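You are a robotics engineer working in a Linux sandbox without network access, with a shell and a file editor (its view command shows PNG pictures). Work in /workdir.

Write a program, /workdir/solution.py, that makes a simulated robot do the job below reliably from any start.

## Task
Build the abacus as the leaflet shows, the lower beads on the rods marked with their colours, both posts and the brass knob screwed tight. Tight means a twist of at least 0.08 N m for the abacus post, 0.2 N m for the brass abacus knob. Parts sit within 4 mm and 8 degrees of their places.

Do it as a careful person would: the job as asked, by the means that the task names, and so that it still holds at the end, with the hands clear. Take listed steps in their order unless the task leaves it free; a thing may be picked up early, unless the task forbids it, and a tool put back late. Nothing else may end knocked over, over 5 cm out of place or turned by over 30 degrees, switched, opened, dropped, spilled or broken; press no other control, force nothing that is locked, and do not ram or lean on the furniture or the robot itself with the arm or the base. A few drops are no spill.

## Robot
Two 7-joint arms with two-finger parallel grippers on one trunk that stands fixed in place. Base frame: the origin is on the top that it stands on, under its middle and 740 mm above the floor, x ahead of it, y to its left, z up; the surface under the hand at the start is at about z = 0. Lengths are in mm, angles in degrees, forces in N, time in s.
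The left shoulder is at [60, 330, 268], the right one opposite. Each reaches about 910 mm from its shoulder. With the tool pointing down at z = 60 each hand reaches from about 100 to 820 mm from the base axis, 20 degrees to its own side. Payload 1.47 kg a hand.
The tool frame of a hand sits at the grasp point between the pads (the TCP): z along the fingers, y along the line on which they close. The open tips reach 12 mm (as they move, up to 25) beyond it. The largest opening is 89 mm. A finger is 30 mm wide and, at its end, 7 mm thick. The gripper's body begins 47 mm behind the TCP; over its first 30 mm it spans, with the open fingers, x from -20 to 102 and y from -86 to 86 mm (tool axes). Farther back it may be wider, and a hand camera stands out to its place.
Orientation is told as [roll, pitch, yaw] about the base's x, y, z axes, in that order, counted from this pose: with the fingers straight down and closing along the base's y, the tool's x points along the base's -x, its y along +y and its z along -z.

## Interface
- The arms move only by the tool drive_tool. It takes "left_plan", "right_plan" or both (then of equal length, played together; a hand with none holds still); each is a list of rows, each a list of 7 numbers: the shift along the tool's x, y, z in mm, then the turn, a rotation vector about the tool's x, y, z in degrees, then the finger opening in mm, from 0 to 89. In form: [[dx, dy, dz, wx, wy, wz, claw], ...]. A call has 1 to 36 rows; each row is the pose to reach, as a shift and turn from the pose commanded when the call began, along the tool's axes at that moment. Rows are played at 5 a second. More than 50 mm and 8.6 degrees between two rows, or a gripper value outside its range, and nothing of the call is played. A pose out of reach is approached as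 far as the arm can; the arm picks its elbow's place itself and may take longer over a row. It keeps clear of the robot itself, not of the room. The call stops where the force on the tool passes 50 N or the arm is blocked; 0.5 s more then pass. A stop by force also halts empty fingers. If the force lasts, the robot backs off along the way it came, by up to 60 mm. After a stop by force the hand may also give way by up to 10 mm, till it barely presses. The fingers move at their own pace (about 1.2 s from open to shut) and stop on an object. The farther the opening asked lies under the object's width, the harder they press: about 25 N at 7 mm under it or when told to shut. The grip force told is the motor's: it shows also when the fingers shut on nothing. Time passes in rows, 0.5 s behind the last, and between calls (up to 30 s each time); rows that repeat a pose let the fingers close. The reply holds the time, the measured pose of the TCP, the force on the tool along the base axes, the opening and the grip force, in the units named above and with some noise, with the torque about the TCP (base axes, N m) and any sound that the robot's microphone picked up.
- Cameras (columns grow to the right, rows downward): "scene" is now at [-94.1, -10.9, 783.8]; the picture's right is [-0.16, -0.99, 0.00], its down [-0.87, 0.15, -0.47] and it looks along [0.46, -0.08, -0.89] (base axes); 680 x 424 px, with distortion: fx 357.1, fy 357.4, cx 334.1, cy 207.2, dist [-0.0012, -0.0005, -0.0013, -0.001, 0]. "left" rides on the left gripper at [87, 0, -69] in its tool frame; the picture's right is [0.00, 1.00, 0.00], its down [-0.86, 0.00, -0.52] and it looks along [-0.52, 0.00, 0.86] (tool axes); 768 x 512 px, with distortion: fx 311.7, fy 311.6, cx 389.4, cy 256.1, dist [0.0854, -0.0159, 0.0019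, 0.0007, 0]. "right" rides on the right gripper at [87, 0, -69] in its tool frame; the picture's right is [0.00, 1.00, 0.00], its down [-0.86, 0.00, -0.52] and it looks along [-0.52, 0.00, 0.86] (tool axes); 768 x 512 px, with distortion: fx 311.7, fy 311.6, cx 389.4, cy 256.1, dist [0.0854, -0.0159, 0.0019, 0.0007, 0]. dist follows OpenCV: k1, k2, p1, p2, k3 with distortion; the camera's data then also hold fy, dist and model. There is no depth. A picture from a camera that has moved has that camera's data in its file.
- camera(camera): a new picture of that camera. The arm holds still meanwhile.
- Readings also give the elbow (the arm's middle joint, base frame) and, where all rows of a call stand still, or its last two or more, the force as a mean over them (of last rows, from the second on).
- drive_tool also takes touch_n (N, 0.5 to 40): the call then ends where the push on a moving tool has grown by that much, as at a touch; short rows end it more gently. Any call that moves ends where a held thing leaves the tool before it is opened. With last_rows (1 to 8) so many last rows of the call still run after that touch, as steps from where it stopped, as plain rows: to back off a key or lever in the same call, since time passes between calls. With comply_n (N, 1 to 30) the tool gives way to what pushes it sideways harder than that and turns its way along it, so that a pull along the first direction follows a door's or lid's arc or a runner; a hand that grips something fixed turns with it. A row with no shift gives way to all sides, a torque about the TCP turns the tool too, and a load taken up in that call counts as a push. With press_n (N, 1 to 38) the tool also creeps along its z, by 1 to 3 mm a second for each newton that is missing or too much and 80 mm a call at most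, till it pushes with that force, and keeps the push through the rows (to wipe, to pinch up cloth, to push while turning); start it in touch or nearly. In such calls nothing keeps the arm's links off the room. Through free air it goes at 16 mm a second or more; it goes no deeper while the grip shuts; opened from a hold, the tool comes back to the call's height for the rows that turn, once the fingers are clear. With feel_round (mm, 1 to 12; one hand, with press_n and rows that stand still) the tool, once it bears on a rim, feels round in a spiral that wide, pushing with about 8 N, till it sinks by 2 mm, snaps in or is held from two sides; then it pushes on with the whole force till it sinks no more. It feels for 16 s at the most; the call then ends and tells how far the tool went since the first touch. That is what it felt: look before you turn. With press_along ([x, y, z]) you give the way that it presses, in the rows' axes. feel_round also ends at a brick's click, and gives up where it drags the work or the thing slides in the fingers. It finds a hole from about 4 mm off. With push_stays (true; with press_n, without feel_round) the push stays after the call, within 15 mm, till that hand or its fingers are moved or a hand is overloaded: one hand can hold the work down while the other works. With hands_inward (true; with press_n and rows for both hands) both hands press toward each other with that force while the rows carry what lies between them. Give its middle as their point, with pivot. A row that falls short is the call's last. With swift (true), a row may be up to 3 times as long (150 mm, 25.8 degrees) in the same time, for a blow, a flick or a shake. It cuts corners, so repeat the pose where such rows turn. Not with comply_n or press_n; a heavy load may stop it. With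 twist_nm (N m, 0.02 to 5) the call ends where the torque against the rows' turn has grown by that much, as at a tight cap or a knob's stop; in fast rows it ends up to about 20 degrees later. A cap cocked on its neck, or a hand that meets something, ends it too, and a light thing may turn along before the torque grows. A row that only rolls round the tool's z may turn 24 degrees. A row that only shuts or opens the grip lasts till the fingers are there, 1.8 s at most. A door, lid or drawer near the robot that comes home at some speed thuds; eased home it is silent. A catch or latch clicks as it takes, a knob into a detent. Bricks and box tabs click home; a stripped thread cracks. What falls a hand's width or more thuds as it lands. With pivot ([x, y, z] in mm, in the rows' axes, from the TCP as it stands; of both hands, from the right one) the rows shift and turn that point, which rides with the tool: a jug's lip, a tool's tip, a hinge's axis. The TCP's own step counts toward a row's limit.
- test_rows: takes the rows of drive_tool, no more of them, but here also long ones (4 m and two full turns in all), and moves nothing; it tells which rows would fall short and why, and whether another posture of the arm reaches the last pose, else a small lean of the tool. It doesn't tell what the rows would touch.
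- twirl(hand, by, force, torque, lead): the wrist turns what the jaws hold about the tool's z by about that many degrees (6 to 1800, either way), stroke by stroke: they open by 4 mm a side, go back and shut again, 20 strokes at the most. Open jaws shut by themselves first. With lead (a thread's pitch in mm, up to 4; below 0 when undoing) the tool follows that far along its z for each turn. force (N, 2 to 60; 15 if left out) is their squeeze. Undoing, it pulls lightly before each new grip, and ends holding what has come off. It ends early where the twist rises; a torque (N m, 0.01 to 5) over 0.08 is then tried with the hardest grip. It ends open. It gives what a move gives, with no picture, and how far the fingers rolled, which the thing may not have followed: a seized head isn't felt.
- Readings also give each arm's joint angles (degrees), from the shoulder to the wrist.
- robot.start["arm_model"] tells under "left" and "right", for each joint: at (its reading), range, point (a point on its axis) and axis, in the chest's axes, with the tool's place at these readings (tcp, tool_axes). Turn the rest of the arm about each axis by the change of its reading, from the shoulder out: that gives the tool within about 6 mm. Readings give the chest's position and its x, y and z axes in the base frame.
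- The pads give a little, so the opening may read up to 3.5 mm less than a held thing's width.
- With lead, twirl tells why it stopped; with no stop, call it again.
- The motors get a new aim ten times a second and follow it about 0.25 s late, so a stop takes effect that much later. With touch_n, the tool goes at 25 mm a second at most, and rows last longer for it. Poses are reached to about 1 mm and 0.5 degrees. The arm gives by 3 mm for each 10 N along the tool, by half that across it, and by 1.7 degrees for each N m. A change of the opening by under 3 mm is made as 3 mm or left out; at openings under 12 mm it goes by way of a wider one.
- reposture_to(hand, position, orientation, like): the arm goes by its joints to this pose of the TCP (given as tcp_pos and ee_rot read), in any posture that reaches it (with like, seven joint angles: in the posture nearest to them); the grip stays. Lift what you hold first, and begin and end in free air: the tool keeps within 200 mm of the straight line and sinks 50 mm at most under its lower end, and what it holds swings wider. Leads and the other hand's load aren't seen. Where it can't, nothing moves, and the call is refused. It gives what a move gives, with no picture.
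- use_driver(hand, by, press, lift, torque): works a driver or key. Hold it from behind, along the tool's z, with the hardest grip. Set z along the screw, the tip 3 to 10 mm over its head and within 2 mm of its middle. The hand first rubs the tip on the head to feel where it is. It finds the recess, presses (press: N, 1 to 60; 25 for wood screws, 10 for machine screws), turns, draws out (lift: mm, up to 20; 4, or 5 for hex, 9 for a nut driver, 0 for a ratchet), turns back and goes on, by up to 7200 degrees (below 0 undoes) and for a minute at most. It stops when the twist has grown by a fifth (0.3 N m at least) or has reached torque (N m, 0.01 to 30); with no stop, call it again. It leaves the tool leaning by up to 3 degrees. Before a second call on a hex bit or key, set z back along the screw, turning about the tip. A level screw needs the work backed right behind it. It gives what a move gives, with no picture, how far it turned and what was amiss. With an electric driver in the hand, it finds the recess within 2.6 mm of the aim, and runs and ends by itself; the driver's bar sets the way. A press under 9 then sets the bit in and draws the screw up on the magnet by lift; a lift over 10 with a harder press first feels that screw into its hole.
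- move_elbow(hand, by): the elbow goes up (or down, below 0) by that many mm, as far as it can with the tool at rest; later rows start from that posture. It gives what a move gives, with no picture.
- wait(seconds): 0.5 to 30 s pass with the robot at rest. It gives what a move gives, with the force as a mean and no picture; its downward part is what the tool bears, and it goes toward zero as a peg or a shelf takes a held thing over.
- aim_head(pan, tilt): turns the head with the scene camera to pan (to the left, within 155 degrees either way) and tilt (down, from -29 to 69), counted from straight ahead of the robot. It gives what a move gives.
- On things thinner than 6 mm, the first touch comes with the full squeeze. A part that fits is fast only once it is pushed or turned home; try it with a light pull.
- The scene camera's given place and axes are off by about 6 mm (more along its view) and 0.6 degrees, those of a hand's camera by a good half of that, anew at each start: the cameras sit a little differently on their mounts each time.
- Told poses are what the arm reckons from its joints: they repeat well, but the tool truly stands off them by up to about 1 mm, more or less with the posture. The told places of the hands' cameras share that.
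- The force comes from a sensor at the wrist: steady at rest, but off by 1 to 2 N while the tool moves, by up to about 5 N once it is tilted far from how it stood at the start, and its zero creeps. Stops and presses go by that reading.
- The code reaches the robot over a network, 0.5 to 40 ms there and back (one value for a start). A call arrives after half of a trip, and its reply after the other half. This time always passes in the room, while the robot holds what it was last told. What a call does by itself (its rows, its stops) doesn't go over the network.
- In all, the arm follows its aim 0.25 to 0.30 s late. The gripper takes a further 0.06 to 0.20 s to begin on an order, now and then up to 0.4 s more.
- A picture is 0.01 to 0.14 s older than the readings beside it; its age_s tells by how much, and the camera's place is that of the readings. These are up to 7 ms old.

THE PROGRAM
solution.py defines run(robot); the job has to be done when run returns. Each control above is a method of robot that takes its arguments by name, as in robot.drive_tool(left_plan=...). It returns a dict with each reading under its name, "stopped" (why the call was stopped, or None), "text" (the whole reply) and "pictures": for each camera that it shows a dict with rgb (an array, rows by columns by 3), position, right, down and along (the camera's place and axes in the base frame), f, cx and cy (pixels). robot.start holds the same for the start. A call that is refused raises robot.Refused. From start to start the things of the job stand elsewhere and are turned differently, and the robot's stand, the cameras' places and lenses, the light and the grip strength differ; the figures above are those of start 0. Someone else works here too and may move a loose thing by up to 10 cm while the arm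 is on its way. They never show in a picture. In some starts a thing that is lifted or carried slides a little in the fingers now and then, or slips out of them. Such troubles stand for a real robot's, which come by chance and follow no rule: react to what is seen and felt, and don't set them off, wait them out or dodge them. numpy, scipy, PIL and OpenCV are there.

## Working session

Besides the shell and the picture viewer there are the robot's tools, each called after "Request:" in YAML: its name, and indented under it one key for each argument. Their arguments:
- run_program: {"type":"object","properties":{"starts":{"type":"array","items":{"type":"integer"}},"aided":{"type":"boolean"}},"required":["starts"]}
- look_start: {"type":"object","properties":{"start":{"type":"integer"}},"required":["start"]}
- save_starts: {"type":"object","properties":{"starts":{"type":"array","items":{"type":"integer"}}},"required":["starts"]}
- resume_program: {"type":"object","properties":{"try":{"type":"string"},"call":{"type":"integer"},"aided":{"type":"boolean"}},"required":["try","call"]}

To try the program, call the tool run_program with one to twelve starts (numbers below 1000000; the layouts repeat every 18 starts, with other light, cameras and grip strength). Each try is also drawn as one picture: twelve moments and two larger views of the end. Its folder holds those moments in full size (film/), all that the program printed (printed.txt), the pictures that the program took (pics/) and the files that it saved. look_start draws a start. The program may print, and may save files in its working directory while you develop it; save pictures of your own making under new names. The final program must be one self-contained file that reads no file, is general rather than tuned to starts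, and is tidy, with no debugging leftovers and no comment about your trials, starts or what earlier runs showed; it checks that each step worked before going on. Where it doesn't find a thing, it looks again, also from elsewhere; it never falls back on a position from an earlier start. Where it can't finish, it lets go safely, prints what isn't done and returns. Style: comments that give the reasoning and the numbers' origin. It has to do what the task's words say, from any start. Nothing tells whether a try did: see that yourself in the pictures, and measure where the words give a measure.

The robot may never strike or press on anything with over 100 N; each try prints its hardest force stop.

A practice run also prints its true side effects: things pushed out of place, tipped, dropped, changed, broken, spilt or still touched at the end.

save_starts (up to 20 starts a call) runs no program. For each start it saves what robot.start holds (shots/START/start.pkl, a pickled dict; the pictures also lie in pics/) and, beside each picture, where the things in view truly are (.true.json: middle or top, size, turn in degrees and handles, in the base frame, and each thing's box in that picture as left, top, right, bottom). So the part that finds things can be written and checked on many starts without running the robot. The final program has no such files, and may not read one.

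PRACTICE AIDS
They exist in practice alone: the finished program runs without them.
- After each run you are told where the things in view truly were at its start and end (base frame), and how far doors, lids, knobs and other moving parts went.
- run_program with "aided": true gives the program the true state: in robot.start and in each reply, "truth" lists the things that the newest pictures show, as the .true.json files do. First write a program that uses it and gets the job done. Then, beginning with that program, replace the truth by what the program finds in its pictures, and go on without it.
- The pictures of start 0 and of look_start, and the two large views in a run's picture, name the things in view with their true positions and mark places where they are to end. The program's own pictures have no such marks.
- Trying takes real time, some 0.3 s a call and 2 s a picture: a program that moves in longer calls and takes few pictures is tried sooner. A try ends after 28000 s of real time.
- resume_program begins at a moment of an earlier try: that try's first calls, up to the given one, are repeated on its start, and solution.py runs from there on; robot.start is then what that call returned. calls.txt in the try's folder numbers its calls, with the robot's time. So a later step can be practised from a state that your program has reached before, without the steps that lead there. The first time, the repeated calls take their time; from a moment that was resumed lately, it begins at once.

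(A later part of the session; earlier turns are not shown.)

```bash
cd /workdir; ls; ls runs | tail -30; wc -l src/*; cat src/e_job.py
```

```text
dev
mk.sh
pics
runs
shots
solution.py
src
start0
tmp
019_start12
019_start13
019_start14
019_start15
019_start17
019_start2
019_start4
019_start5
019_start7
019_start8
019_start9
020_start12
020_start16
020_start19
020_start21
020_start22
020_start23
020_start24
020_start27
020_start28
020_start29
020_start7
020_start8
021_start9
022_start0
022_start13
022_start17
022_start2
022_start3
022_start9
  146 src/a_geom.py
  116 src/b2_parts.py
  184 src/b_vision.py
  197 src/c2_bench.py
  120 src/c_arm.py
  275 src/d_hand.py
  556 src/e_job.py
 1594 total

# --------------------------------------------------------------------------------------- job

class Unfinished(Exception):
    """Something that the job needs is not to be found or not to be done."""


# Heights of a part's underside over the table while it goes on.  meet: it may first touch.
# home: below this it is on.  bottom: the tool goes no further.  Beads and the beam are let go
# where the palm is still 10 above the brass rod; they slide the rest of the way.
# play: how far off the part still finds its way on.
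Fitting = namedtuple('Fitting', 'meet home bottom play')
FITTINGS = dict.fromkeys(COLOURS, Fitting(206, 176, 144, 2.))
FITTINGS['beam'] = Fitting(206, 176, 144, .5)
FITTINGS['rail'] = Fitting(206, RAIL_SEAT + 2.5, RAIL_SEAT - 3, .5)
FITTINGS['post'] = Fitting(STRIP_TOP, STRIP_TOP - 3.3, POST_SEAT, 1.)       # a thread starts about 5.5 below the rim
FITTINGS['knob'] = Fitting(206, 203.3, KNOB_SEAT, 1.)

# turn: degrees from a thread's start to its seat.  twists: what the last strokes try for, in N m.
# They lie above the task's figures by more than the sensor's noise of 0.02, and fall where the pads slip.
Thread = namedtuple('Thread', 'turn twists')
THREADS = {'post': Thread(1450, (.14, .14, .13, .12, .11)), 'knob': Thread(2150, (.29, .29, .27, .25, .23))}
SHAFT_DEPTH = 33.5      # so far below the grip on a post's neck, the tips reach 6 down its shaft and the palm clears the rods

# Shifts to try in a part's axes, in units of its play.  Its place is less certain along the pads (x).
SEARCH = np.array(sorted(((1.6 * x + .8 * abs(y), 1.4 * y) for x in range(-3, 4) for y in (-1, 0, 1)),
                         key=lambda shift: np.hypot(shift[0], 1.8 * shift[1]))[:15])

SWIVELS = (0, -30, 30, -60, 60)
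ABOVE_RODS = 228
FINGER_ROOM = 7         # between an open finger and the part that it goes down beside
CLOSE_LOOK = 60         # the last look at a part is from this far before the grip

# Grips as the tool's yaw, its tilt and its shift along the pads.  From a ready one the part can be
# mounted.  An awkward one, for a part close to something tall, only serves to bring it to a better place.
ALL_ROUND, EITHER_WAY = range(0, 360, 15), (0, 180)
LEANS = [(0, 0), (-15, 0), (-26, 0), (-32, -6), (-32, -11), (20, 0), (35, 0), (50, 0), (50, 5), (65, 0)]
READY = dict.fromkeys(SHAPES, [(yaw, 0, 0) for yaw in ALL_ROUND])
AWKWARD = dict.fromkeys(SHAPES, [(yaw, *lean) for yaw in ALL_ROUND for lean in LEANS])
READY.update(dict.fromkeys(BARS, [(yaw, 0, 0) for yaw in EITHER_WAY]))
AWKWARD.update(dict.fromkeys(BARS, list(itertools.product(EITHER_WAY, (0, -26, 35, 50), (0, -40, 40, -75, 75)))))
AWKWARD['post'] = READY['post']
READY['fallen'] = [(0, 50, 0)]      # once the post is upright, the tool leans by the other 40 degrees
AWKWARD['fallen'] = list(itertools.product(EITHER_WAY, (0, -26, 35, 50), (0,)))


def grip_pose(kind, yaw=0, tilt=0, shift=0):
    """The tool in a part's axes.  A tilted finger dips with one corner, so it takes the part there."""
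    a = np.radians(tilt)
    depth = 8 / (np.cos(a) + abs(np.sin(a)))
    contact = [-np.sign(tilt) * (15 - depth), 0, 24.5 - depth]
    R = DOWN @ rot(y=tilt)
    return flat(0, 0, yaw) @ Pose([shift, 0, SHAPES[kind].hold - 16.5] - R @ contact, R)


def ready_held(kind):
    """A part as it sits in a ready grip."""
    return Part(kind, grip_pose(kind, *READY[kind][0]).inv())


def cheapest(ways):
    return min(ways, key=lambda way: way.cost, default=None)


class Job:
    def __init__(self, robot):
        self.rig = Rig(robot)
        self.bench, self.hands = self.rig.bench, self.rig.hands
        self.todo = None        # (kind, seat in the base's axes) of what is still to be mounted
        self.refused = []       # grips on the present part that came to nothing

    # ---- looking

    def observe(self, view, around=None, target=None):
        kinds, known = [kind for kind, _ in self.todo], [part.kind for part in self.bench.loose]
        if known and known.count('post') < kinds.count('post'):
            kinds.append('fallen')
        self.bench.loose = [part for part in self.bench.loose if part.kind in kinds]
        return self.bench.observe(view, sorted(set(kinds)), around, target)

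    def head_views(self):
        for hand in self.hands:
            hand.travel(LOOKOUT)
        for pan in (20, -20):
            self.rig.call('aim_head', pan=pan, tilt=62)
            yield self.rig.picture()

    def hand_views(self):
        """From high up, all round each arm; then from further out and from between the arms."""
        for posture in (LOOKOUT, [0, 15, 0, 65, 0, 100, 0], [50, 0, 0, 90, 0, 90, 0]):
            for hand in self.hands:
                hand.other.travel(PARK)
                inward = -np.sign(hand.chain.shoulder[1]) * hand.chain.axes[0, 2]
                for roll in (-120, 0, 120):
                    with contextlib.suppress(Setback):
                        hand.travel(np.r_[inward * posture[0], posture[1:6], roll])
                        yield self.rig.picture(hand)

    def search(self, what, found):
        """Looks from ever more places until a view satisfies found."""
        if not any(map(found, itertools.chain(self.head_views(), self.hand_views()))):
            raise Unfinished(f'{what} is not to be found')

    def calibrate(self, hand):
        """Finds the camera's true place on the tool; returns the views.

        While the hand points at the base and rolls, the mount's error turns with it and the base
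        does not.  A hand that does not reach over the base leans towards it.
        """
        way = self.bench.base.p - hand.chain.shoulder
        facing = rot(z=np.degrees(np.arctan2(way[1], way[0])))
        q, reached = hand.chain.solve([backed(Pose(self.bench.base.p, facing @ rot(y=-lean) @ rot(x=180)), distance)
                                       for lean, distance in ((0, 290), (15, 290), (30, 300), (45, 340), (50, 450))])
        if not reached.any():
            return []
        hand.other.travel(PARK)
        views = []
        for roll in (-135, -45, 45, 135):
            hand.travel(np.r_[q[reached][0, :6], roll])
            views.append(self.rig.picture(hand))
        if not self.bench.find_base(views[-1]):
            raise Setback('the base is not under the hand')
        base, mount = self.bench.base, hand.mount
        for pieces, reach in ((PLATE_PIECES, 10), (PLATE_PIECES + ROD_PIECES, 5), (PLATE_PIECES + ROD_PIECES, 3)):
            base, support, step = fit(pieces, base, views, [5, 5, 0, 0, 0, 3], reach, [4, 4, 8, .5, .5, .3])
            mount = mount.nudged(step)
            for view in views:
                view.pose, view.error = view.pose.nudged(step), .5
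        alone = [fit(pieces, base, [view], ON_TABLE, 3) for view in views]
        if support < .5 or not all(base.near(pose, 1, 1) and share > .3 for pose, share, _ in alone):
            raise Setback('the views of the base disagree')
        self.bench.base, hand.mount, hand.error = base, mount, .5
        return views

    def survey(self):
        """Finds the room, the base and the parts, and lists the leaflet's steps."""
        views = list(self.head_views())
        self.bench.find_room(views)
        close = []
        for hand in self.hands:
            for _ in range(3):
                if not any(map(self.bench.find_base, views if not close else close[-1:])):
                    self.search('the base', self.bench.find_base)
                try:
                    close += self.calibrate(hand)
                    break
                except Setback:
                    views, close = list(self.head_views()), []
        if not close:
            raise Unfinished('no hand gets a good look at the base')
        self.todo = [('post', flat(x, 0, z=POST_SEAT)) for x in POST_HOLES]
        for colour, x in zip(self.bench.label_colours(close), RODS):
            self.todo += [(colour, flat(x, 0, z=STRIP_TOP + k * BEAD_HEIGHT)) for k in range(4)]
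        self.todo += [('beam', flat(0, 0, z=BEAM_SEAT))] + [('red', flat(x, 0, z=BEAM_SEAT + 12)) for x in RODS]
        self.todo += [('rail', flat(0, 0, z=RAIL_SEAT)), ('knob', flat(0, 0, z=KNOB_SEAT))]
        for view in views + close:
            self.observe(view)

    # ---- fetching

    def grips(self, hand, part, choices, swivels):
        """The ways to grip a part.  Its sight from the camera must be free for the last look."""
        goals, costs = [], []
        for yaw, tilt, shift in choices[part.kind]:
            goal = part.pose @ grip_pose(part.kind, yaw, tilt, shift)
            if not any(goal.near(x, 4, 5) for x in self.refused):
                goals.append(goal)
                costs.append(abs(tilt) / 2 + abs(shift) * 36 / part.shape.stencil[0]
                             + 30 * sum(goal.near(x, 30, 25) for x in self.refused))
        if not goals:
            return []
        room = self.bench.obstacles(but=part)
        ways = hand.approaches(goals, costs, hand_balls(part.shape.width + 2 * FINGER_ROOM), room, swivels=swivels)
        screens = Solids(self.bench.trunk(8).items + self.bench.abacus(8).items + self.bench.furniture(0).items)
        seen = part.pose((part.shape.hold - 12) * UP)
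        return [way._replace(cost=way.cost + 25 * sum(screens.hide(backed(way.goal, back)(MOUNT.p), seen)
                                                      for back in (CLOSE_LOOK, way.length)))
                for way in sorted(ways, key=lambda way: way.cost)[:16]]

    def best_grip(self, builders):
        """The part and the way to grip it: ready in a hand that can mount it, else anyhow.

        builders: for each kind of part that would do, the hands that can mount it.
        """
        for choices, swivels in ((READY, [0]), (READY, SWIVELS), (AWKWARD, SWIVELS)):
            found = [(way.cost + 12 / (.3 + part.evidence), part, way)
                     for part in self.bench.loose if part.kind in builders
                     for hand in (builders[part.kind] if choices is READY else self.hands)
                     for way in self.grips(hand, part, choices, swivels)]
            if found:
                return min(found, key=lambda x: x[0])[1:]
        return None, None

    def pick(self, kind, builders):
        """Goes to a part, looks from high and from close by, grips and lifts it; returns the hand."""
        shown = []
        for _ in range(14):
            part, way = self.best_grip(builders)
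            if part is None:        # what was given up on gets another chance
                self.refused, self.bench.mirages = self.refused[-2:], []
                self.search(f'a {kind} part within reach', lambda view: self.observe(view) and self.best_grip(builders)[0])
                shown = []
                continue
            hand, high, low = way.hand, backed(way.goal, way.length), backed(way.goal, CLOSE_LOOK)
            if part in shown and hand.pose.near(low, 20, 20):
                if self.grasp(part, way):
                    return hand
                continue
            hand.other.travel(PARK)
            hand.set_claw(part.shape.width + 2 * FINGER_ROOM)
            on_its_way = part in shown and any(hand.pose.near(x, 70, 50) for x in (high, low))
            try:    # from high up a post shows only its end
                hand.go(low if on_its_way or part.kind == 'post' else high, way.q, part)
            except Setback as setback:
                print('Trying another grip:', setback)
                self.refused.append(way.goal)
                continue
            hand.exit = high
            shown = self.observe(self.rig.picture(hand), part.pose.p, part)
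            if part not in shown:
                self.refused.append(way.goal)
                self.bench.mirages.append(part)
                self.bench.loose = [x for x in self.bench.loose if x is not part]
        raise Setback(f'no grip on a {kind} part')

    def sight(self, part, way):
        """Seen end-on, a post is placed well only across the line of sight: looks from two sides."""
        hand, low = way.hand, backed(way.goal, CLOSE_LOOK)
        views = [self.rig.picture(hand)]
        aside = hand.first_clear([low @ flat(0, 0, roll) for roll in (90, -90, 60, -60, 30, -30)], hand.q, part)
        if aside is not None:
            hand.line(aside)
            views.append(self.rig.picture(hand))
            hand.line(low)
        before, part.pose = part.pose, part.shape.fit(part.pose, views, [3, 3, 0, 0, 0, 0], 8)[0]
        return way._replace(goal=way.goal.moved(part.pose.p - before.p))

    def grasp(self, part, way):
        if part.kind == 'post':
            way = self.sight(part, way)
        hand = way.hand
        path = backed(way.goal, 45), way.goal
        self.refused.append(way.goal)       # should this fail, another grip is to be tried
        if 'fall short: row' in self.rig.robot.test_rows(**hand.plan(hand.rows(path, 45)))['text']:
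            return False
        hand.feel(*path, step=5)
        if not hand.pose.near(way.goal, 3, 3):
            raise Setback('the fingers met something on their way down')
        miss = hand.pose.inv()(way.goal.p) * [1, 0, 1]      # closing centres the part along y
        square = Pose(part.pose.p, rot(z=(way.goal @ flat(0, 0, 90)).yaw - 90))     # its y on the closing line
        if part.kind == 'fallen':       # the only part whose ends differ
            square = part.pose
        hand.set_claw(0)
        hand.held = Part(part.kind, Pose(miss) @ way.goal.inv() @ square)
        hand.origin = part.pose
        self.bench.loose.remove(part)
        if not hand.holds():
            raise Setback(f'the fingers missed the {part.kind} part')
        self.refused.pop()
        hand.leave()
        return True

    def put_down(self, hand, builders):
        """Sets the held part where a building hand has a ready grip on it; a post goes back into the stand."""
        part = hand.held
        for _ in range(4):
            room = self.bench.obstacles()
            if part.kind == 'post':
                spots = [hand.origin.p]
            else:
                spots = np.stack(np.meshgrid(np.arange(100, 700, 40.), np.arange(-600, 600, 40.), [0.]), -1).reshape(-1, 3)
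                spare = np.minimum(room.distance(spots + 10 * UP), self.bench.trunk(110).distance(spots))
                reach = np.array([np.abs(norm((spots - x.chain.shoulder)[:, :2]) - 440) for x in (hand, *builders)])
                cost = (norm(spots - hand.pose.p) / 4 + 3 * np.maximum(75 - spare, 0)
                        + 3 * np.maximum(np.maximum(reach[0], reach[1:].min(0)) - 130, 0) + 1e4 * ~self.bench.on_table(spots, 110))
                spots = spots[np.argsort(cost)[:8]]
            rests = [Pose(spot + .5 * UP, rot(z=yaw)) for spot in spots for yaw in range(0, 360, 30)]
            regrips = [rest @ ready_held(part.kind).pose.inv() for rest in rests]
            costs = np.arange(len(rests)) // 12 + 40 * ~np.any([x.chain.solve(regrips)[1] for x in builders], 0)
            bulk = np.vstack([hand_balls(part.shape.width + 10), hand.load()[:0 if part.kind == 'post' else None]])
            way = cheapest(hand.approaches([rest @ part.pose.inv() for rest in rests], costs, bulk, room, 120))
            if way is None:
                break
            high = backed(way.goal, way.length)
            hand.go(high, way.q)
            hand.exit = high
            self.observe(hand.past_load(self.rig.picture(hand)), way.goal.p)
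            if hand.clearance(way.q, bulk, self.bench.obstacles())[0] > 0:
                hand.line(backed(way.goal, 30))
                hand.feel(way.goal, step=3)
                rest = hand.pose @ part.pose
                if rest.p[2] > spots[0][2] + 8:
                    raise Setback(f'the {part.kind} part meets something where it is to be put down')
                self.bench.loose.append(Part(part.kind, flat(*rest.p[:2], rest.yaw, spots[0][2]), 3, 2))
                return self.let_go(hand)
        raise Setback(f'no room to put the {part.kind} part down')

    @staticmethod
    def let_go(hand):
        hand.set_claw(hand.held.shape.width + 9)
        hand.held = None
        hand.leave()

    # ---- mounting

    def placing(self, hand, kind, seat, held):
        """The best way down to a seat, for a part that has this pose in the tool's axes."""
        # Fingers close across the row, clear of the neighbours.  Screwed parts stand higher, and
        # are seen best from before the row.  The camera should be on the side of the labels.
        bottom, screwed = FITTINGS[kind].bottom + 6, kind in THREADS
        yaws = np.add.outer([0, 180], [0] if kind in BARS else [-34, -17, 0, 17, 34]).ravel() + 90 * screwed
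        goals = [self.bench.base @ flat(seat.p[0], 0, yaw, bottom) @ held.inv() for yaw in yaws]
        length = max(30 * int(np.ceil((ABOVE_RODS - bottom) / 30)), 30)
        ways = hand.approaches(goals, -6 * np.sin(np.radians(yaws)), hand_balls(SHAPES[kind].width + 9),
                               self.bench.obstacles(), min(length, 120), length)
        return cheapest(way for way in ways if not screwed or hand.roll(way.q) < 30)    # room for the first turn

    @staticmethod
    def find_in_hand(hand, view):
        """Sees how the part sits in the fingers.  Where the view is poor, the grip stands as it was planned."""
        part = hand.held
        post = part.kind == 'post'      # the fingers hide most of it
        lines, free = POST_LINES if post else part.shape.lines, [3, .3 if post else 1, 3, 0, 1, 0]
        pose, support = part.shape.fit(hand.pose @ part.pose, [view], [.4, .3, .7, 0, .05, 0] if post else free, 14)
        if support < .4:
            pose = hand.pose @ part.pose
        # Between flat pads it can only have slid along them or swung about the closing line.
        slips = [Pose([x, 0, z]) for x, z in itertools.product(np.linspace(-7.5, 7.5, 7), repeat=2)]
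        slips += [Pose(R=rot(y=angle)) for angle in (-8, -4, 4, 8)]
        slipped, support = best_fit(lines, [hand.pose @ slip @ part.pose for slip in slips], [view], free, 5)
        if not slipped.near(pose, 1.5, 1.5) and support > max(.4, fit(lines, pose, [view], np.zeros(6), 2)[1] + .12):
            pose = slipped
        part.pose = hand.pose.inv() @ pose

    def measure(self, hand, confirmed):
        """Looks at the held part and at the base; returns whether the base kept its place.

        confirmed: other views have just found the base, so this one need not.
        """
        view, before = self.rig.picture(hand), self.bench.base
        if not hand.holds():
            raise Setback(f'the {hand.held.kind} part has left the fingers')
        self.find_in_hand(hand, view)
        if not (self.bench.find_base(hand.past_load(view)) or confirmed):
            self.search('the base', self.bench.find_base)
            return False
        return before.near(self.bench.base, 10, 8)

    def aim(self, hand, kind, seat):
        """Brings the held part over its seat and measures; returns its yaw in the base's axes."""
        for attempt in range(4):
            way = self.placing(hand, kind, seat, hand.held.upright)
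            if way is None:
                raise Setback(f'no way down to the seat of the {kind} part')
            yaw = (self.bench.base.inv() @ way.goal @ hand.held.upright).yaw
            stations = [backed(way.goal, way.length)]
            if kind == 'post':          # once more from lower down, where it still shows against the table
                stations.append(backed(way.goal, 105))
            elif kind in BARS:          # it hides the base from the camera unless held aside
                across = self.bench.base.R[:, 1] * (-1) ** attempt
                aside = [stations[0].moved(across * y) for y in (-130, 130, -100, 100, -70, 70)]
                stations = [hand.first_clear(aside, way.q) or stations[0]]
            for station in stations:
                hand.go(station, way.q)
                hand.exit = stations[0]
                if not self.measure(hand, confirmed=attempt > 1):
                    break
            else:
                return yaw
        raise Setback('the base keeps moving')

    def insert(self, hand, kind, seat, yaw):
        """Lowers the part until it is on.  What meets a rim is tried a little aside."""
        meet, home, bottom, play = FITTINGS[kind]
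        held = hand.held.upright
        if kind in BARS:        # it comes from aside, level over the rods
            hand.line(self.bench.base @ flat(seat.p[0], 0, yaw, ABOVE_RODS + 4) @ held.inv())
        for shift in play * SEARCH[:5 if kind in COLOURS else None]:
            aim = self.bench.base @ flat(seat.p[0], 0, yaw) @ flat(*shift)
            hand.line(aim.moved((meet + 10) * UP) @ held.inv())
            unloaded = hand.reading('force')[2]
            for height in (meet + 4, bottom):       # the wrist's slight tilt, as measured, is made up for
                if hand.feel(Pose(aim(height * UP) - hand.pose.R @ held.p, hand.order.R),
                             step=4 if kind in COLOURS + ('beam',) else 2.5, touch=10 if kind in COLOURS else 5):
                    break
            if not hand.holds():
                raise Setback(f'the {kind} part has left the fingers')
            if hand.pose(held.p)[2] < home:
                return
            hand.line(hand.order.moved(2.5 * UP))
            if hand.reading('force')[2] < unloaded - 2:     # it has caught, and would lift the base
                return hand.line(hand.order.moved(-2.5 * UP))
            hand.line(hand.order.moved((meet + 10 - hand.pose(held.p)[2]) * UP))
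        raise Setback(f'the {kind} part does not go on')

    def straddle(self, hand, kind, seat, roll):
        """Rolls the open fingers round a started part and centres them on its axis."""
        hand.roll_to(roll)
        axis = flat(*self.bench.base(seat.p)[:2], hand.pose.yaw + 180, seat.p[2] + 2)
        hand.line(axis @ grip_pose(kind))

    def clinch(self, hand, kind, seat):
        """The last strokes; returns whether one of them met the full twist.

        The pads would slip on a post's neck, so the tips take its shaft: from across the row,
        with the camera turned away from the rods as far as the wrist allows.
        """
        depth, roll = 0, 0
        if kind == 'post':
            outward = self.bench.base.yaw + 180 * (seat.p[0] < 0)
            depth, roll = SHAFT_DEPTH, (hand.roll(hand.q) + hand.pose.yaw - outward + 180) % 360 - 180
            roll, hand.claw = np.clip(roll, -145, 145), 25
        self.straddle(hand, kind, seat, roll)
        above, tight = hand.order, False
        if not (depth and hand.feel(backed(above, -depth), step=3)):
            for twist in THREADS[kind].twists:
                hand.roll_to(roll - 15)
                tight = hand.wrench(30, twist)
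                if tight:
                    break
        hand.line(Pose(above.p, hand.order.R))
        return tight

    def tighten(self, hand, kind, seat):
        """Runs the thread (pitch 1) down with a light grip.  A stop that comes too early is not forced."""
        turned, turn = 120, THREADS[kind].turn
        for _ in range(turn // 220 + 6):
            self.straddle(hand, kind, seat, -110)       # nearer to the wrist's stops the elbow would swing aside
            stuck = hand.twirl(by=220, torque=.06, lead=1)
            turned += self.rig.readings['fingers rolled']
            if turned > turn * (.7 if stuck else 1.15) and self.clinch(hand, kind, seat):
                return hand.leave()
        raise Setback(f'the {kind} does not get tight')

    def unscrew(self, hand, kind, seat):
        """Takes a started part off its seat again, and holds it."""
        with contextlib.suppress(Setback):
            hand.line(backed(hand.pose, max(seat.p[2] + SHAPES[kind].hold - hand.pose.p[2], 0)))
            for _ in range(THREADS[kind].turn // 220 + 6):
                self.straddle(hand, kind, seat, 110)
                if 'come off' in hand.twirl(by=-220, force=60, lead=-1):
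                    hand.claw, hand.held = 0, ready_held(kind)
                    return
        raise Unfinished(f'the {kind} neither gets tight nor comes off')

    def screw(self, hand, kind, seat):
        """Starts the thread about the part's own axis, as it sits in the fingers, and turns it tight."""
        sideways = hand.held.kind == 'fallen'       # the hand then has room for a short turn only
        axis = Pose(self.bench.base(seat.p))
        try:
            hand.line(*[axis @ flat(0, 0, -angle, -angle / 240) @ axis.inv() @ hand.order
                        for angle in range(15, 31 if sideways else 121, 15)])
        except Setback as setback:      # the strokes that follow show whether the thread has taken
            print('The first turn was cut short:', setback)
        hand.set_claw(hand.held.shape.width + 8)
        hand.held = None
        if sideways:
            hand.leave()
            way = self.placing(hand, kind, seat, ready_held(kind).pose)
            hand.go(backed(way.goal, way.length), way.q)
            hand.exit = hand.order
            hand.feel(backed(way.goal, 45), way.goal, step=5)
        try:
            self.tighten(hand, kind, seat)
        except Setback:
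            self.unscrew(hand, kind, seat)
            raise

    def is_seated(self, hand, kind, seat):
        """Whether the part's outline is seen on its seat, better than a bead's height above or below."""
        for shift in ((0, 0, 0), (-40, 40, -30), (-40, -40, -30)):
            station = hand.first_clear([hand.pose @ Pose(shift)], hand.q)
            if station:
                hand.go(station, hand.q)
            view = self.rig.picture(hand)
            self.bench.find_base(view.behind([(kind, self.bench.base @ seat)]))
            there, *beside = (fit(SHAPES[kind].lines, self.bench.base @ seat.moved(rise * UP), [view],
                                  [.7, .7, 1, 0, 0, .3], 3)[1] for rise in (0, BEAD_HEIGHT, -BEAD_HEIGHT))
            if there > max(.45, max(beside) + .08):
                return True
        return False

    def fetch(self, kind, seat, afresh):
        """Gets a part ready into a hand that can mount it, if need be by way of the table."""
        able = [hand for hand in self.hands if hand.error < 1 and self.placing(hand, kind, seat, ready_held(kind).pose)]
        if not able:
            raise Unfinished(f'no hand reaches the seat of the {kind} part')
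        builders = {kind: able}
        if kind == 'post':
            builders['fallen'] = [x for x in able if self.placing(x, kind, seat, ready_held('fallen').upright)] or able
        hand = next((hand for hand in self.hands if hand.held), None)
        if hand and afresh:
            self.put_down(hand, builders[hand.held.kind])
        for _ in range(3):
            if not (hand and hand.held):
                hand = self.pick(kind, builders)
            held = hand.held
            if hand in builders[held.kind] and held.pose.near(ready_held(held.kind).pose, 25 if kind == 'post' else 12, 12):
                return hand
            self.put_down(hand, builders[held.kind])
        raise Setback(f'no ready grip on the {kind} part')

    def mount(self, kind, seat, afresh):
        hand = self.fetch(kind, seat, afresh)
        self.insert(hand, kind, seat, self.aim(hand, kind, seat))
        if kind in THREADS:
            return self.screw(hand, kind, seat)
        self.let_go(hand)
        if not self.is_seated(hand, kind, seat):
            raise Setback(f'the {kind} part is not on its seat')

    def recover(self):
        """After a setback: backs out, opens empty fingers and looks at what lies below."""
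        for hand in self.hands:
            busy = hand.held or hand.exit
            if hand.held and not hand.holds():
                hand.set_claw(hand.held.shape.width + 9)
                hand.held = None
            hand.leave()
            if busy and not hand.held:
                self.observe(self.rig.picture(hand))

    def build(self):
        self.survey()
        while self.todo:
            for attempt in range(9):
                try:
                    self.recover()
                    self.mount(*self.todo[0], afresh=attempt % 3 == 2)
                    break
                except Setback as setback:
                    print('Trying again:', setback)
            else:
                raise Unfinished(f'the {self.todo[0][0]} part defies every attempt')
            self.bench.built.append(self.todo.pop(0))
            self.refused, self.bench.mirages = [], []

    def withdraw(self):
        with contextlib.suppress(Setback):
            for hand in self.hands:
                if hand.holds():
                    self.put_down(hand, [hand])
        for hand in self.hands:
            with contextlib.suppress(Setback):
                hand.travel(PARK)


def run(robot):
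    job = Job(robot)
    try:
        job.build()
        print('The abacus is built.')
    except (Unfinished, Setback) as reason:
        left = 'everything' if job.todo is None else ', '.join(kind for kind, _ in job.todo)
        print(f'Stopped: {reason}. Not mounted: {left}.')
    job.withdraw()
```

```bash
cd /workdir; cat src/d_hand.py
```

```text
# ------------------------------------------------------------------------------------ moving

class Setback(Exception):
    """A step did not go as planned; the job looks again and repeats it."""


# A way in along the tool's z.  goal: the tool's pose at its end.  q: the posture there.
# length: how far back the way is clear.
Approach = namedtuple('Approach', 'cost hand goal q length')


def backed(pose, length):
    return pose @ Pose(-length * UP)


class Hand:
    """One arm with its gripper and its camera."""

    def __init__(self, rig, side, chain):
        self.rig, self.side, self.chain = rig, side, chain
        self.mount, self.error = MOUNT, 6.      # the camera's place on the tool and its uncertainty
        self.order, self.claw = self.pose, 89.  # the pose and the opening asked for
        self.held = None                        # a Part whose pose is in the tool's axes
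        self.origin = None                      # where that part was taken from
        self.exit = None                        # where the way that it came in by begins

    def reading(self, name):
        return np.array(self.rig.readings[f'{self.side}_{name}'])

    @property
    def pose(self):
        turn = Rotation.from_euler('xyz', self.reading('ee_rot'), degrees=True)
        return Pose(self.reading('tcp_pos'), turn.as_matrix() @ DOWN)

    @property
    def q(self):
        return self.reading('joint angles')

    @property
    def other(self):
        return next(hand for hand in self.rig.hands if hand is not self)

    def roll(self, q):
        """The last joint's angle, counted about the tool's z."""
        return q[6] * self.chain.axes[6, 2]

    def holds(self):
        """The pads give, so the opening reads up to 3.5 less than the part's width."""
        return self.held is not None and -4.5 < self.reading('finger_gap') - self.held.shape.width < 2.5

    def load(self):
        return self.held.pose.carry(balls_round(self.held.shape.prisms)) if self.held else np.zeros((0, 4))

    def past_load(self, view):
        return view.behind([(self.held.kind, self.pose @ self.held.pose)])

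    def balls(self):
        """Balls round the links and the hand as they stand; the fingers' come before the body's."""
        centres, radii = self.chain.balls(self.q, np.zeros((0, 4)))
        return np.vstack([np.c_[centres[0], radii], self.pose.carry(hand_balls(self.reading('finger_gap')))])

    def clearance(self, q, on_tool, room, alone=False):
        """For each posture, the least distance to the room and the robot; below 0 also under the table.

        alone: the other arm is taken as parked.
        """
        centres, radii = self.chain.balls(q, on_tool)
        (others,), girths = self.other.chain.balls(PARK if alone else self.other.q, HAND_BALLS)
        body = self.rig.bench.trunk(TRUNK_MARGIN)
        for shoulder in self.rig.bench.shoulders:
            body.add(flat(*shoulder[:2]), SHUNNED, 28)
        body.add(Pose(), [drum(2 * r, z - r, z + r, x, y) for (x, y, z), r in zip(others, girths) if r > 30], 25)
        upper, outer = slice(UPPER_ARM), slice(UPPER_ARM + 2, None)
        own = norm(centres[:, outer, None] - centres[:, None, upper]) - radii[upper] - 5
        robot = (np.minimum(own.min(2), body.distance(centres[:, outer])) - radii[outer]).min(1)
        gaps = np.minimum((room.distance(centres) - radii).min(1), robot)
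        floor = (centres[..., 2] - radii * np.where(radii > 10, 1.2, 1))[:, :len(radii) - len(self.load())].min(1)
        return np.where(floor < 0, np.minimum(floor, gaps), gaps)

    def approaches(self, goals, costs, on_tool, room, least=60, longest=240, swivels=(0,)):
        """The ways in to those of the goals that can be reached; roomy, long and near ones cost less."""
        q, alive = (np.concatenate(x) for x in zip(*(self.chain.solve(goals, swivel=x) for x in swivels)))
        goals = list(goals) * len(swivels)
        costs = (np.add.outer(np.abs(swivels) / 6, costs).ravel() + .08 * np.abs(q - self.q).max(1)
                 + 20 * ramp(np.abs(q[:, 5]), 20, 5))       # a straight wrist has to spin for small moves
        back, cramped, lengths = q.copy(), np.zeros(len(q)), np.zeros(len(q))
        for length in range(0, longest + 1, 30):
            k = np.flatnonzero(alive)
            if not len(k):
                break
            before = back[k]
            back[k], reached = self.chain.solve([backed(goals[i], length) for i in k], before)
            gaps = self.clearance(back[k], on_tool, room, alone=True)
            alive[k] = reached & (gaps > 0) & (np.abs(back[k] - before).max(1) < 25)
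            cramped[k] = np.maximum(cramped[k], alive[k] * 1.5 * (12 - gaps))
            alive[np.argsort(np.where(alive, costs + cramped, np.inf))[80:]] = False
            lengths[alive] = length
        costs += cramped + .06 * (longest - lengths)
        return [Approach(costs[i], self, goals[i], q[i], lengths[i]) for i in np.flatnonzero(lengths >= least)]

    def rows(self, poses, step):
        rows, last = [], np.zeros(6)
        for pose in poses:
            move = self.order.step_to(pose)
            count = int(max(norm((move - last)[:3]) / step, norm((move - last)[3:]) / 8)) + 1
            rows += list(np.linspace(last, move, count + 1)[1:])
            last = move
        return rows

    def plan(self, rows):
        return {f'{self.side}_plan': [[*map(float, row), float(self.claw)] for row in rows]}

    def settle(self, order):
        """Notes the pose commanded, from which the next rows count.

        The joints move in steps, so the tool stands up to half a millimetre off it; counting from
        the measured pose would double that.  A fifth of the miss is taken over, so that no error lasts.
        """
        self.order = order.nudged(order.step_to(self.pose) / 5) if order.near(self.pose, 2.5, 1.2) else self.pose

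    def drive(self, rows, **guards):
        """Plays the rows; returns why they stopped early, if they did."""
        before, end = (self.order.nudged(row) for row in [np.zeros(6), *rows][-2:])
        stopped = self.rig.call('drive_tool', **self.plan(rows), **guards)
        if stopped and 'touch_n' in guards:     # the order stays on the rows' line
            way = (end.p - before.p) / max(norm(end.p - before.p), 1e-6)
            end = end.moved(way * np.dot(self.pose.p - end.p, way))
        elif stopped:
            end = self.pose
        self.settle(end)
        return stopped

    def line(self, *poses):
        if stopped := self.drive(self.rows(poses, 45)):
            raise Setback(stopped)

    def feel(self, *poses, step, touch=5):
        """A slow move that ends at a touch; the force reads up to 2 N off while the tool moves."""
        return self.drive(self.rows(poses, step), touch_n=touch)

    @staticmethod
    def rolling(by, step):
        return np.linspace(np.zeros(6), [0, 0, 0, 0, 0, by], int(abs(by) / step) + 2)[1:]

    def roll_to(self, angle):
        if stopped := self.drive(self.rolling(angle - self.roll(self.q), 20)):
            raise Setback(stopped)

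    def twirl(self, **arguments):
        stopped = self.rig.call('twirl', hand=self.side, **arguments)
        self.settle(self.pose)
        return stopped or ''

    def wrench(self, by, twist):
        """Grips, rolls slowly and lets go; returns whether the twist was reached."""
        claw = self.claw
        self.set_claw(0)
        stopped = self.drive(self.rolling(by, 2), twist_nm=twist)
        self.set_claw(claw)
        return 'torque grew' in (stopped or '')

    def set_claw(self, claw):
        self.claw = claw
        self.drive([np.zeros(6)])

    def leave(self):
        """Backs out along the tool's z, gently at first."""
        if self.exit is not None:
            length = -self.pose.inv()(self.exit.p)[2]
            if length > 5:
                self.line(*[backed(self.order, x) for x in (8, 26, length) if x <= length])
            self.exit = None

    def go(self, pose, seed, but=None):
        """To a pose, in the posture like the seed: straight where that is short and clear."""
        if self.pose.near(pose, 1.5, 1):
            return
        q = self.chain.solve([pose], seed)[0][0]
        if np.abs(q - self.q).max() < 60:
            start, step = self.pose, self.pose.step_to(pose)
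            path, reached = self.chain.solve([start.nudged(step * k) for k in np.linspace(0, 1, 13)[1:]], self.q)
            if reached.all() and self.clearance(path, self.bulk(), self.rig.bench.obstacles(but)).min() > -2:
                self.line(pose)
                if not self.pose.near(pose, 8, 5):      # the robot keeps clear of itself without a word
                    raise Setback(f'the {self.side} arm stays short of its aim')
                return
        self.travel(q, pose)

    def first_clear(self, poses, seed, but=None):
        """The first of the poses that the arm reaches from the seed's posture with room to spare."""
        q, reached = self.chain.solve(poses, seed)
        usable = reached & (self.clearance(q, self.bulk(), self.rig.bench.obstacles(but)) > 8)
        return poses[usable.argmax()] if usable.any() else None

    def bulk(self):
        return np.vstack([hand_balls(float(self.reading('finger_gap'))), self.load()])

    def route(self, goal, barred):
        """The shortest chain of postures to the goal whose legs, straight in the joints, are clear."""
        room = self.rig.bench.obstacles(wide=15).add(Pose(), [block(4000, 4000, 0, 25)], 10)
        bulk = self.bulk()
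        if self.clearance(goal, bulk[:len(bulk) - len(self.load())], self.rig.bench.obstacles(), True)[0] < -8:
            raise Setback(f'no room there for the {self.side} arm')
        stops = [self.q, goal, (self.q + goal) / 2]
        for end in (self.q, goal):
            (p,), (R,) = self.chain.tool_at(end)
            raised, reached = self.chain.solve([Pose(p + rise * UP, R) for rise in (130, 260)], end)
            stops += [*raised[reached], np.r_[end[0], LOOKOUT[1:6], end[6]], np.r_[0, LOOKOUT[1:6], end[6]],
                      np.r_[end[0], 0, 0, 80, 0, 100, end[6]]]
        # An end that lies within a margin may only be left or entered, not passed along.
        tight = np.minimum(self.clearance(np.array(stops), bulk, room), 0) * (np.arange(len(stops)) < 2)

        @functools.cache
        def clear(a, b):
            share = np.linspace(0, 1, int(np.abs(stops[b] - stops[a])[:6].max() / 2.5) + 14)
            need = np.interp(share, [0, .1, .4, .6, .9, 1], [tight[a], tight[a], 0, 0, tight[b], tight[b]]) - 2
            path = stops[a] + np.outer(share, stops[b] - stops[a])
            # reposture_to refuses a way that sinks by 50 or strays by 200 from the straight line.
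            tcp = self.chain.tool_at(path)[0]
            stray = norm(tcp[:, None] - np.linspace(tcp[0], tcp[-1], 30)).min(1).max()
            return (stray < 190 and tcp[:, 2].min() > min(tcp[0, 2], tcp[-1, 2]) - 45
                    and not any(np.abs(np.r_[stops[a], stops[b]] - leg).max() < 5 for leg in barred)
                    and (self.clearance(path, bulk, room) > need).all())

        routes = [(0, *vias, 1) for n in range(4) for vias in itertools.permutations(range(2, len(stops)), n)]
        for route in sorted(routes, key=lambda r: sum(np.abs(stops[a] - stops[b]).max() + 30 for a, b in zip(r, r[1:]))):
            if all(clear(*leg) for leg in zip(route, route[1:])):
                return [stops[k] for k in route[1:]]
        raise Setback(f'no clear way for the {self.side} arm')

    def travel(self, goal, pose=None):
        """To a posture; the pose, if given, makes up for the error of the arm's model."""
        self.leave()
        barred = []
        while pose is not None or np.abs(goal - self.q).max() > 12:
            try:
                for q in self.route(goal, barred):
                    aim = pose if pose and q is goal else Pose(*(x[0] for x in self.chain.tool_at(q)))
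                    turn = Rotation.from_matrix(aim.R @ DOWN).as_euler('xyz', degrees=True)
                    stopped = self.rig.call('reposture_to', hand=self.side, position=aim.p.tolist(),
                                            orientation=turn.tolist(), like=q.tolist())
                    self.settle(self.pose if stopped else aim)
                    if stopped:
                        raise Setback(stopped)
                return
            except self.rig.robot.Refused as refusal:
                barred.append(np.r_[self.q, q])
                if len(barred) > 6:
                    raise Setback(str(refusal))


class Rig:
    """The robot with its newest readings, and what it knows of the bench."""

    def __init__(self, robot):
        self.robot, self.readings = robot, robot.start
        chest = np.array(robot.start['chest position'])
        self.hands = [Hand(self, side, Chain(robot.start['arm_model'][side], chest)) for side in ('left', 'right')]
        self.bench = Bench([hand.chain.shoulder for hand in self.hands])

    def call(self, control, **arguments):
        """Runs a control; returns why it stopped early, if it did."""
        self.readings = getattr(self.robot, control)(**arguments)
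        return self.readings['stopped']

    def picture(self, hand=None):
        """A view from a hand's camera, else from the head's."""
        self.call('wait', seconds=.5)       # a picture is older than the readings, so all must be at rest
        name = hand.side if hand else 'scene'
        picture = self.robot.camera(camera=name)['pictures'][name]
        if hand is None:
            return View(picture, self.bench.table, np.vstack([x.balls() for x in self.hands]))
        robot = np.vstack([hand.other.balls(), hand.balls()[:-len(HAND_BALLS)]]) + [0, 0, 0, 1.5]
        return View(picture, self.bench.table, robot, hand.pose @ hand.mount, hand.error)
```

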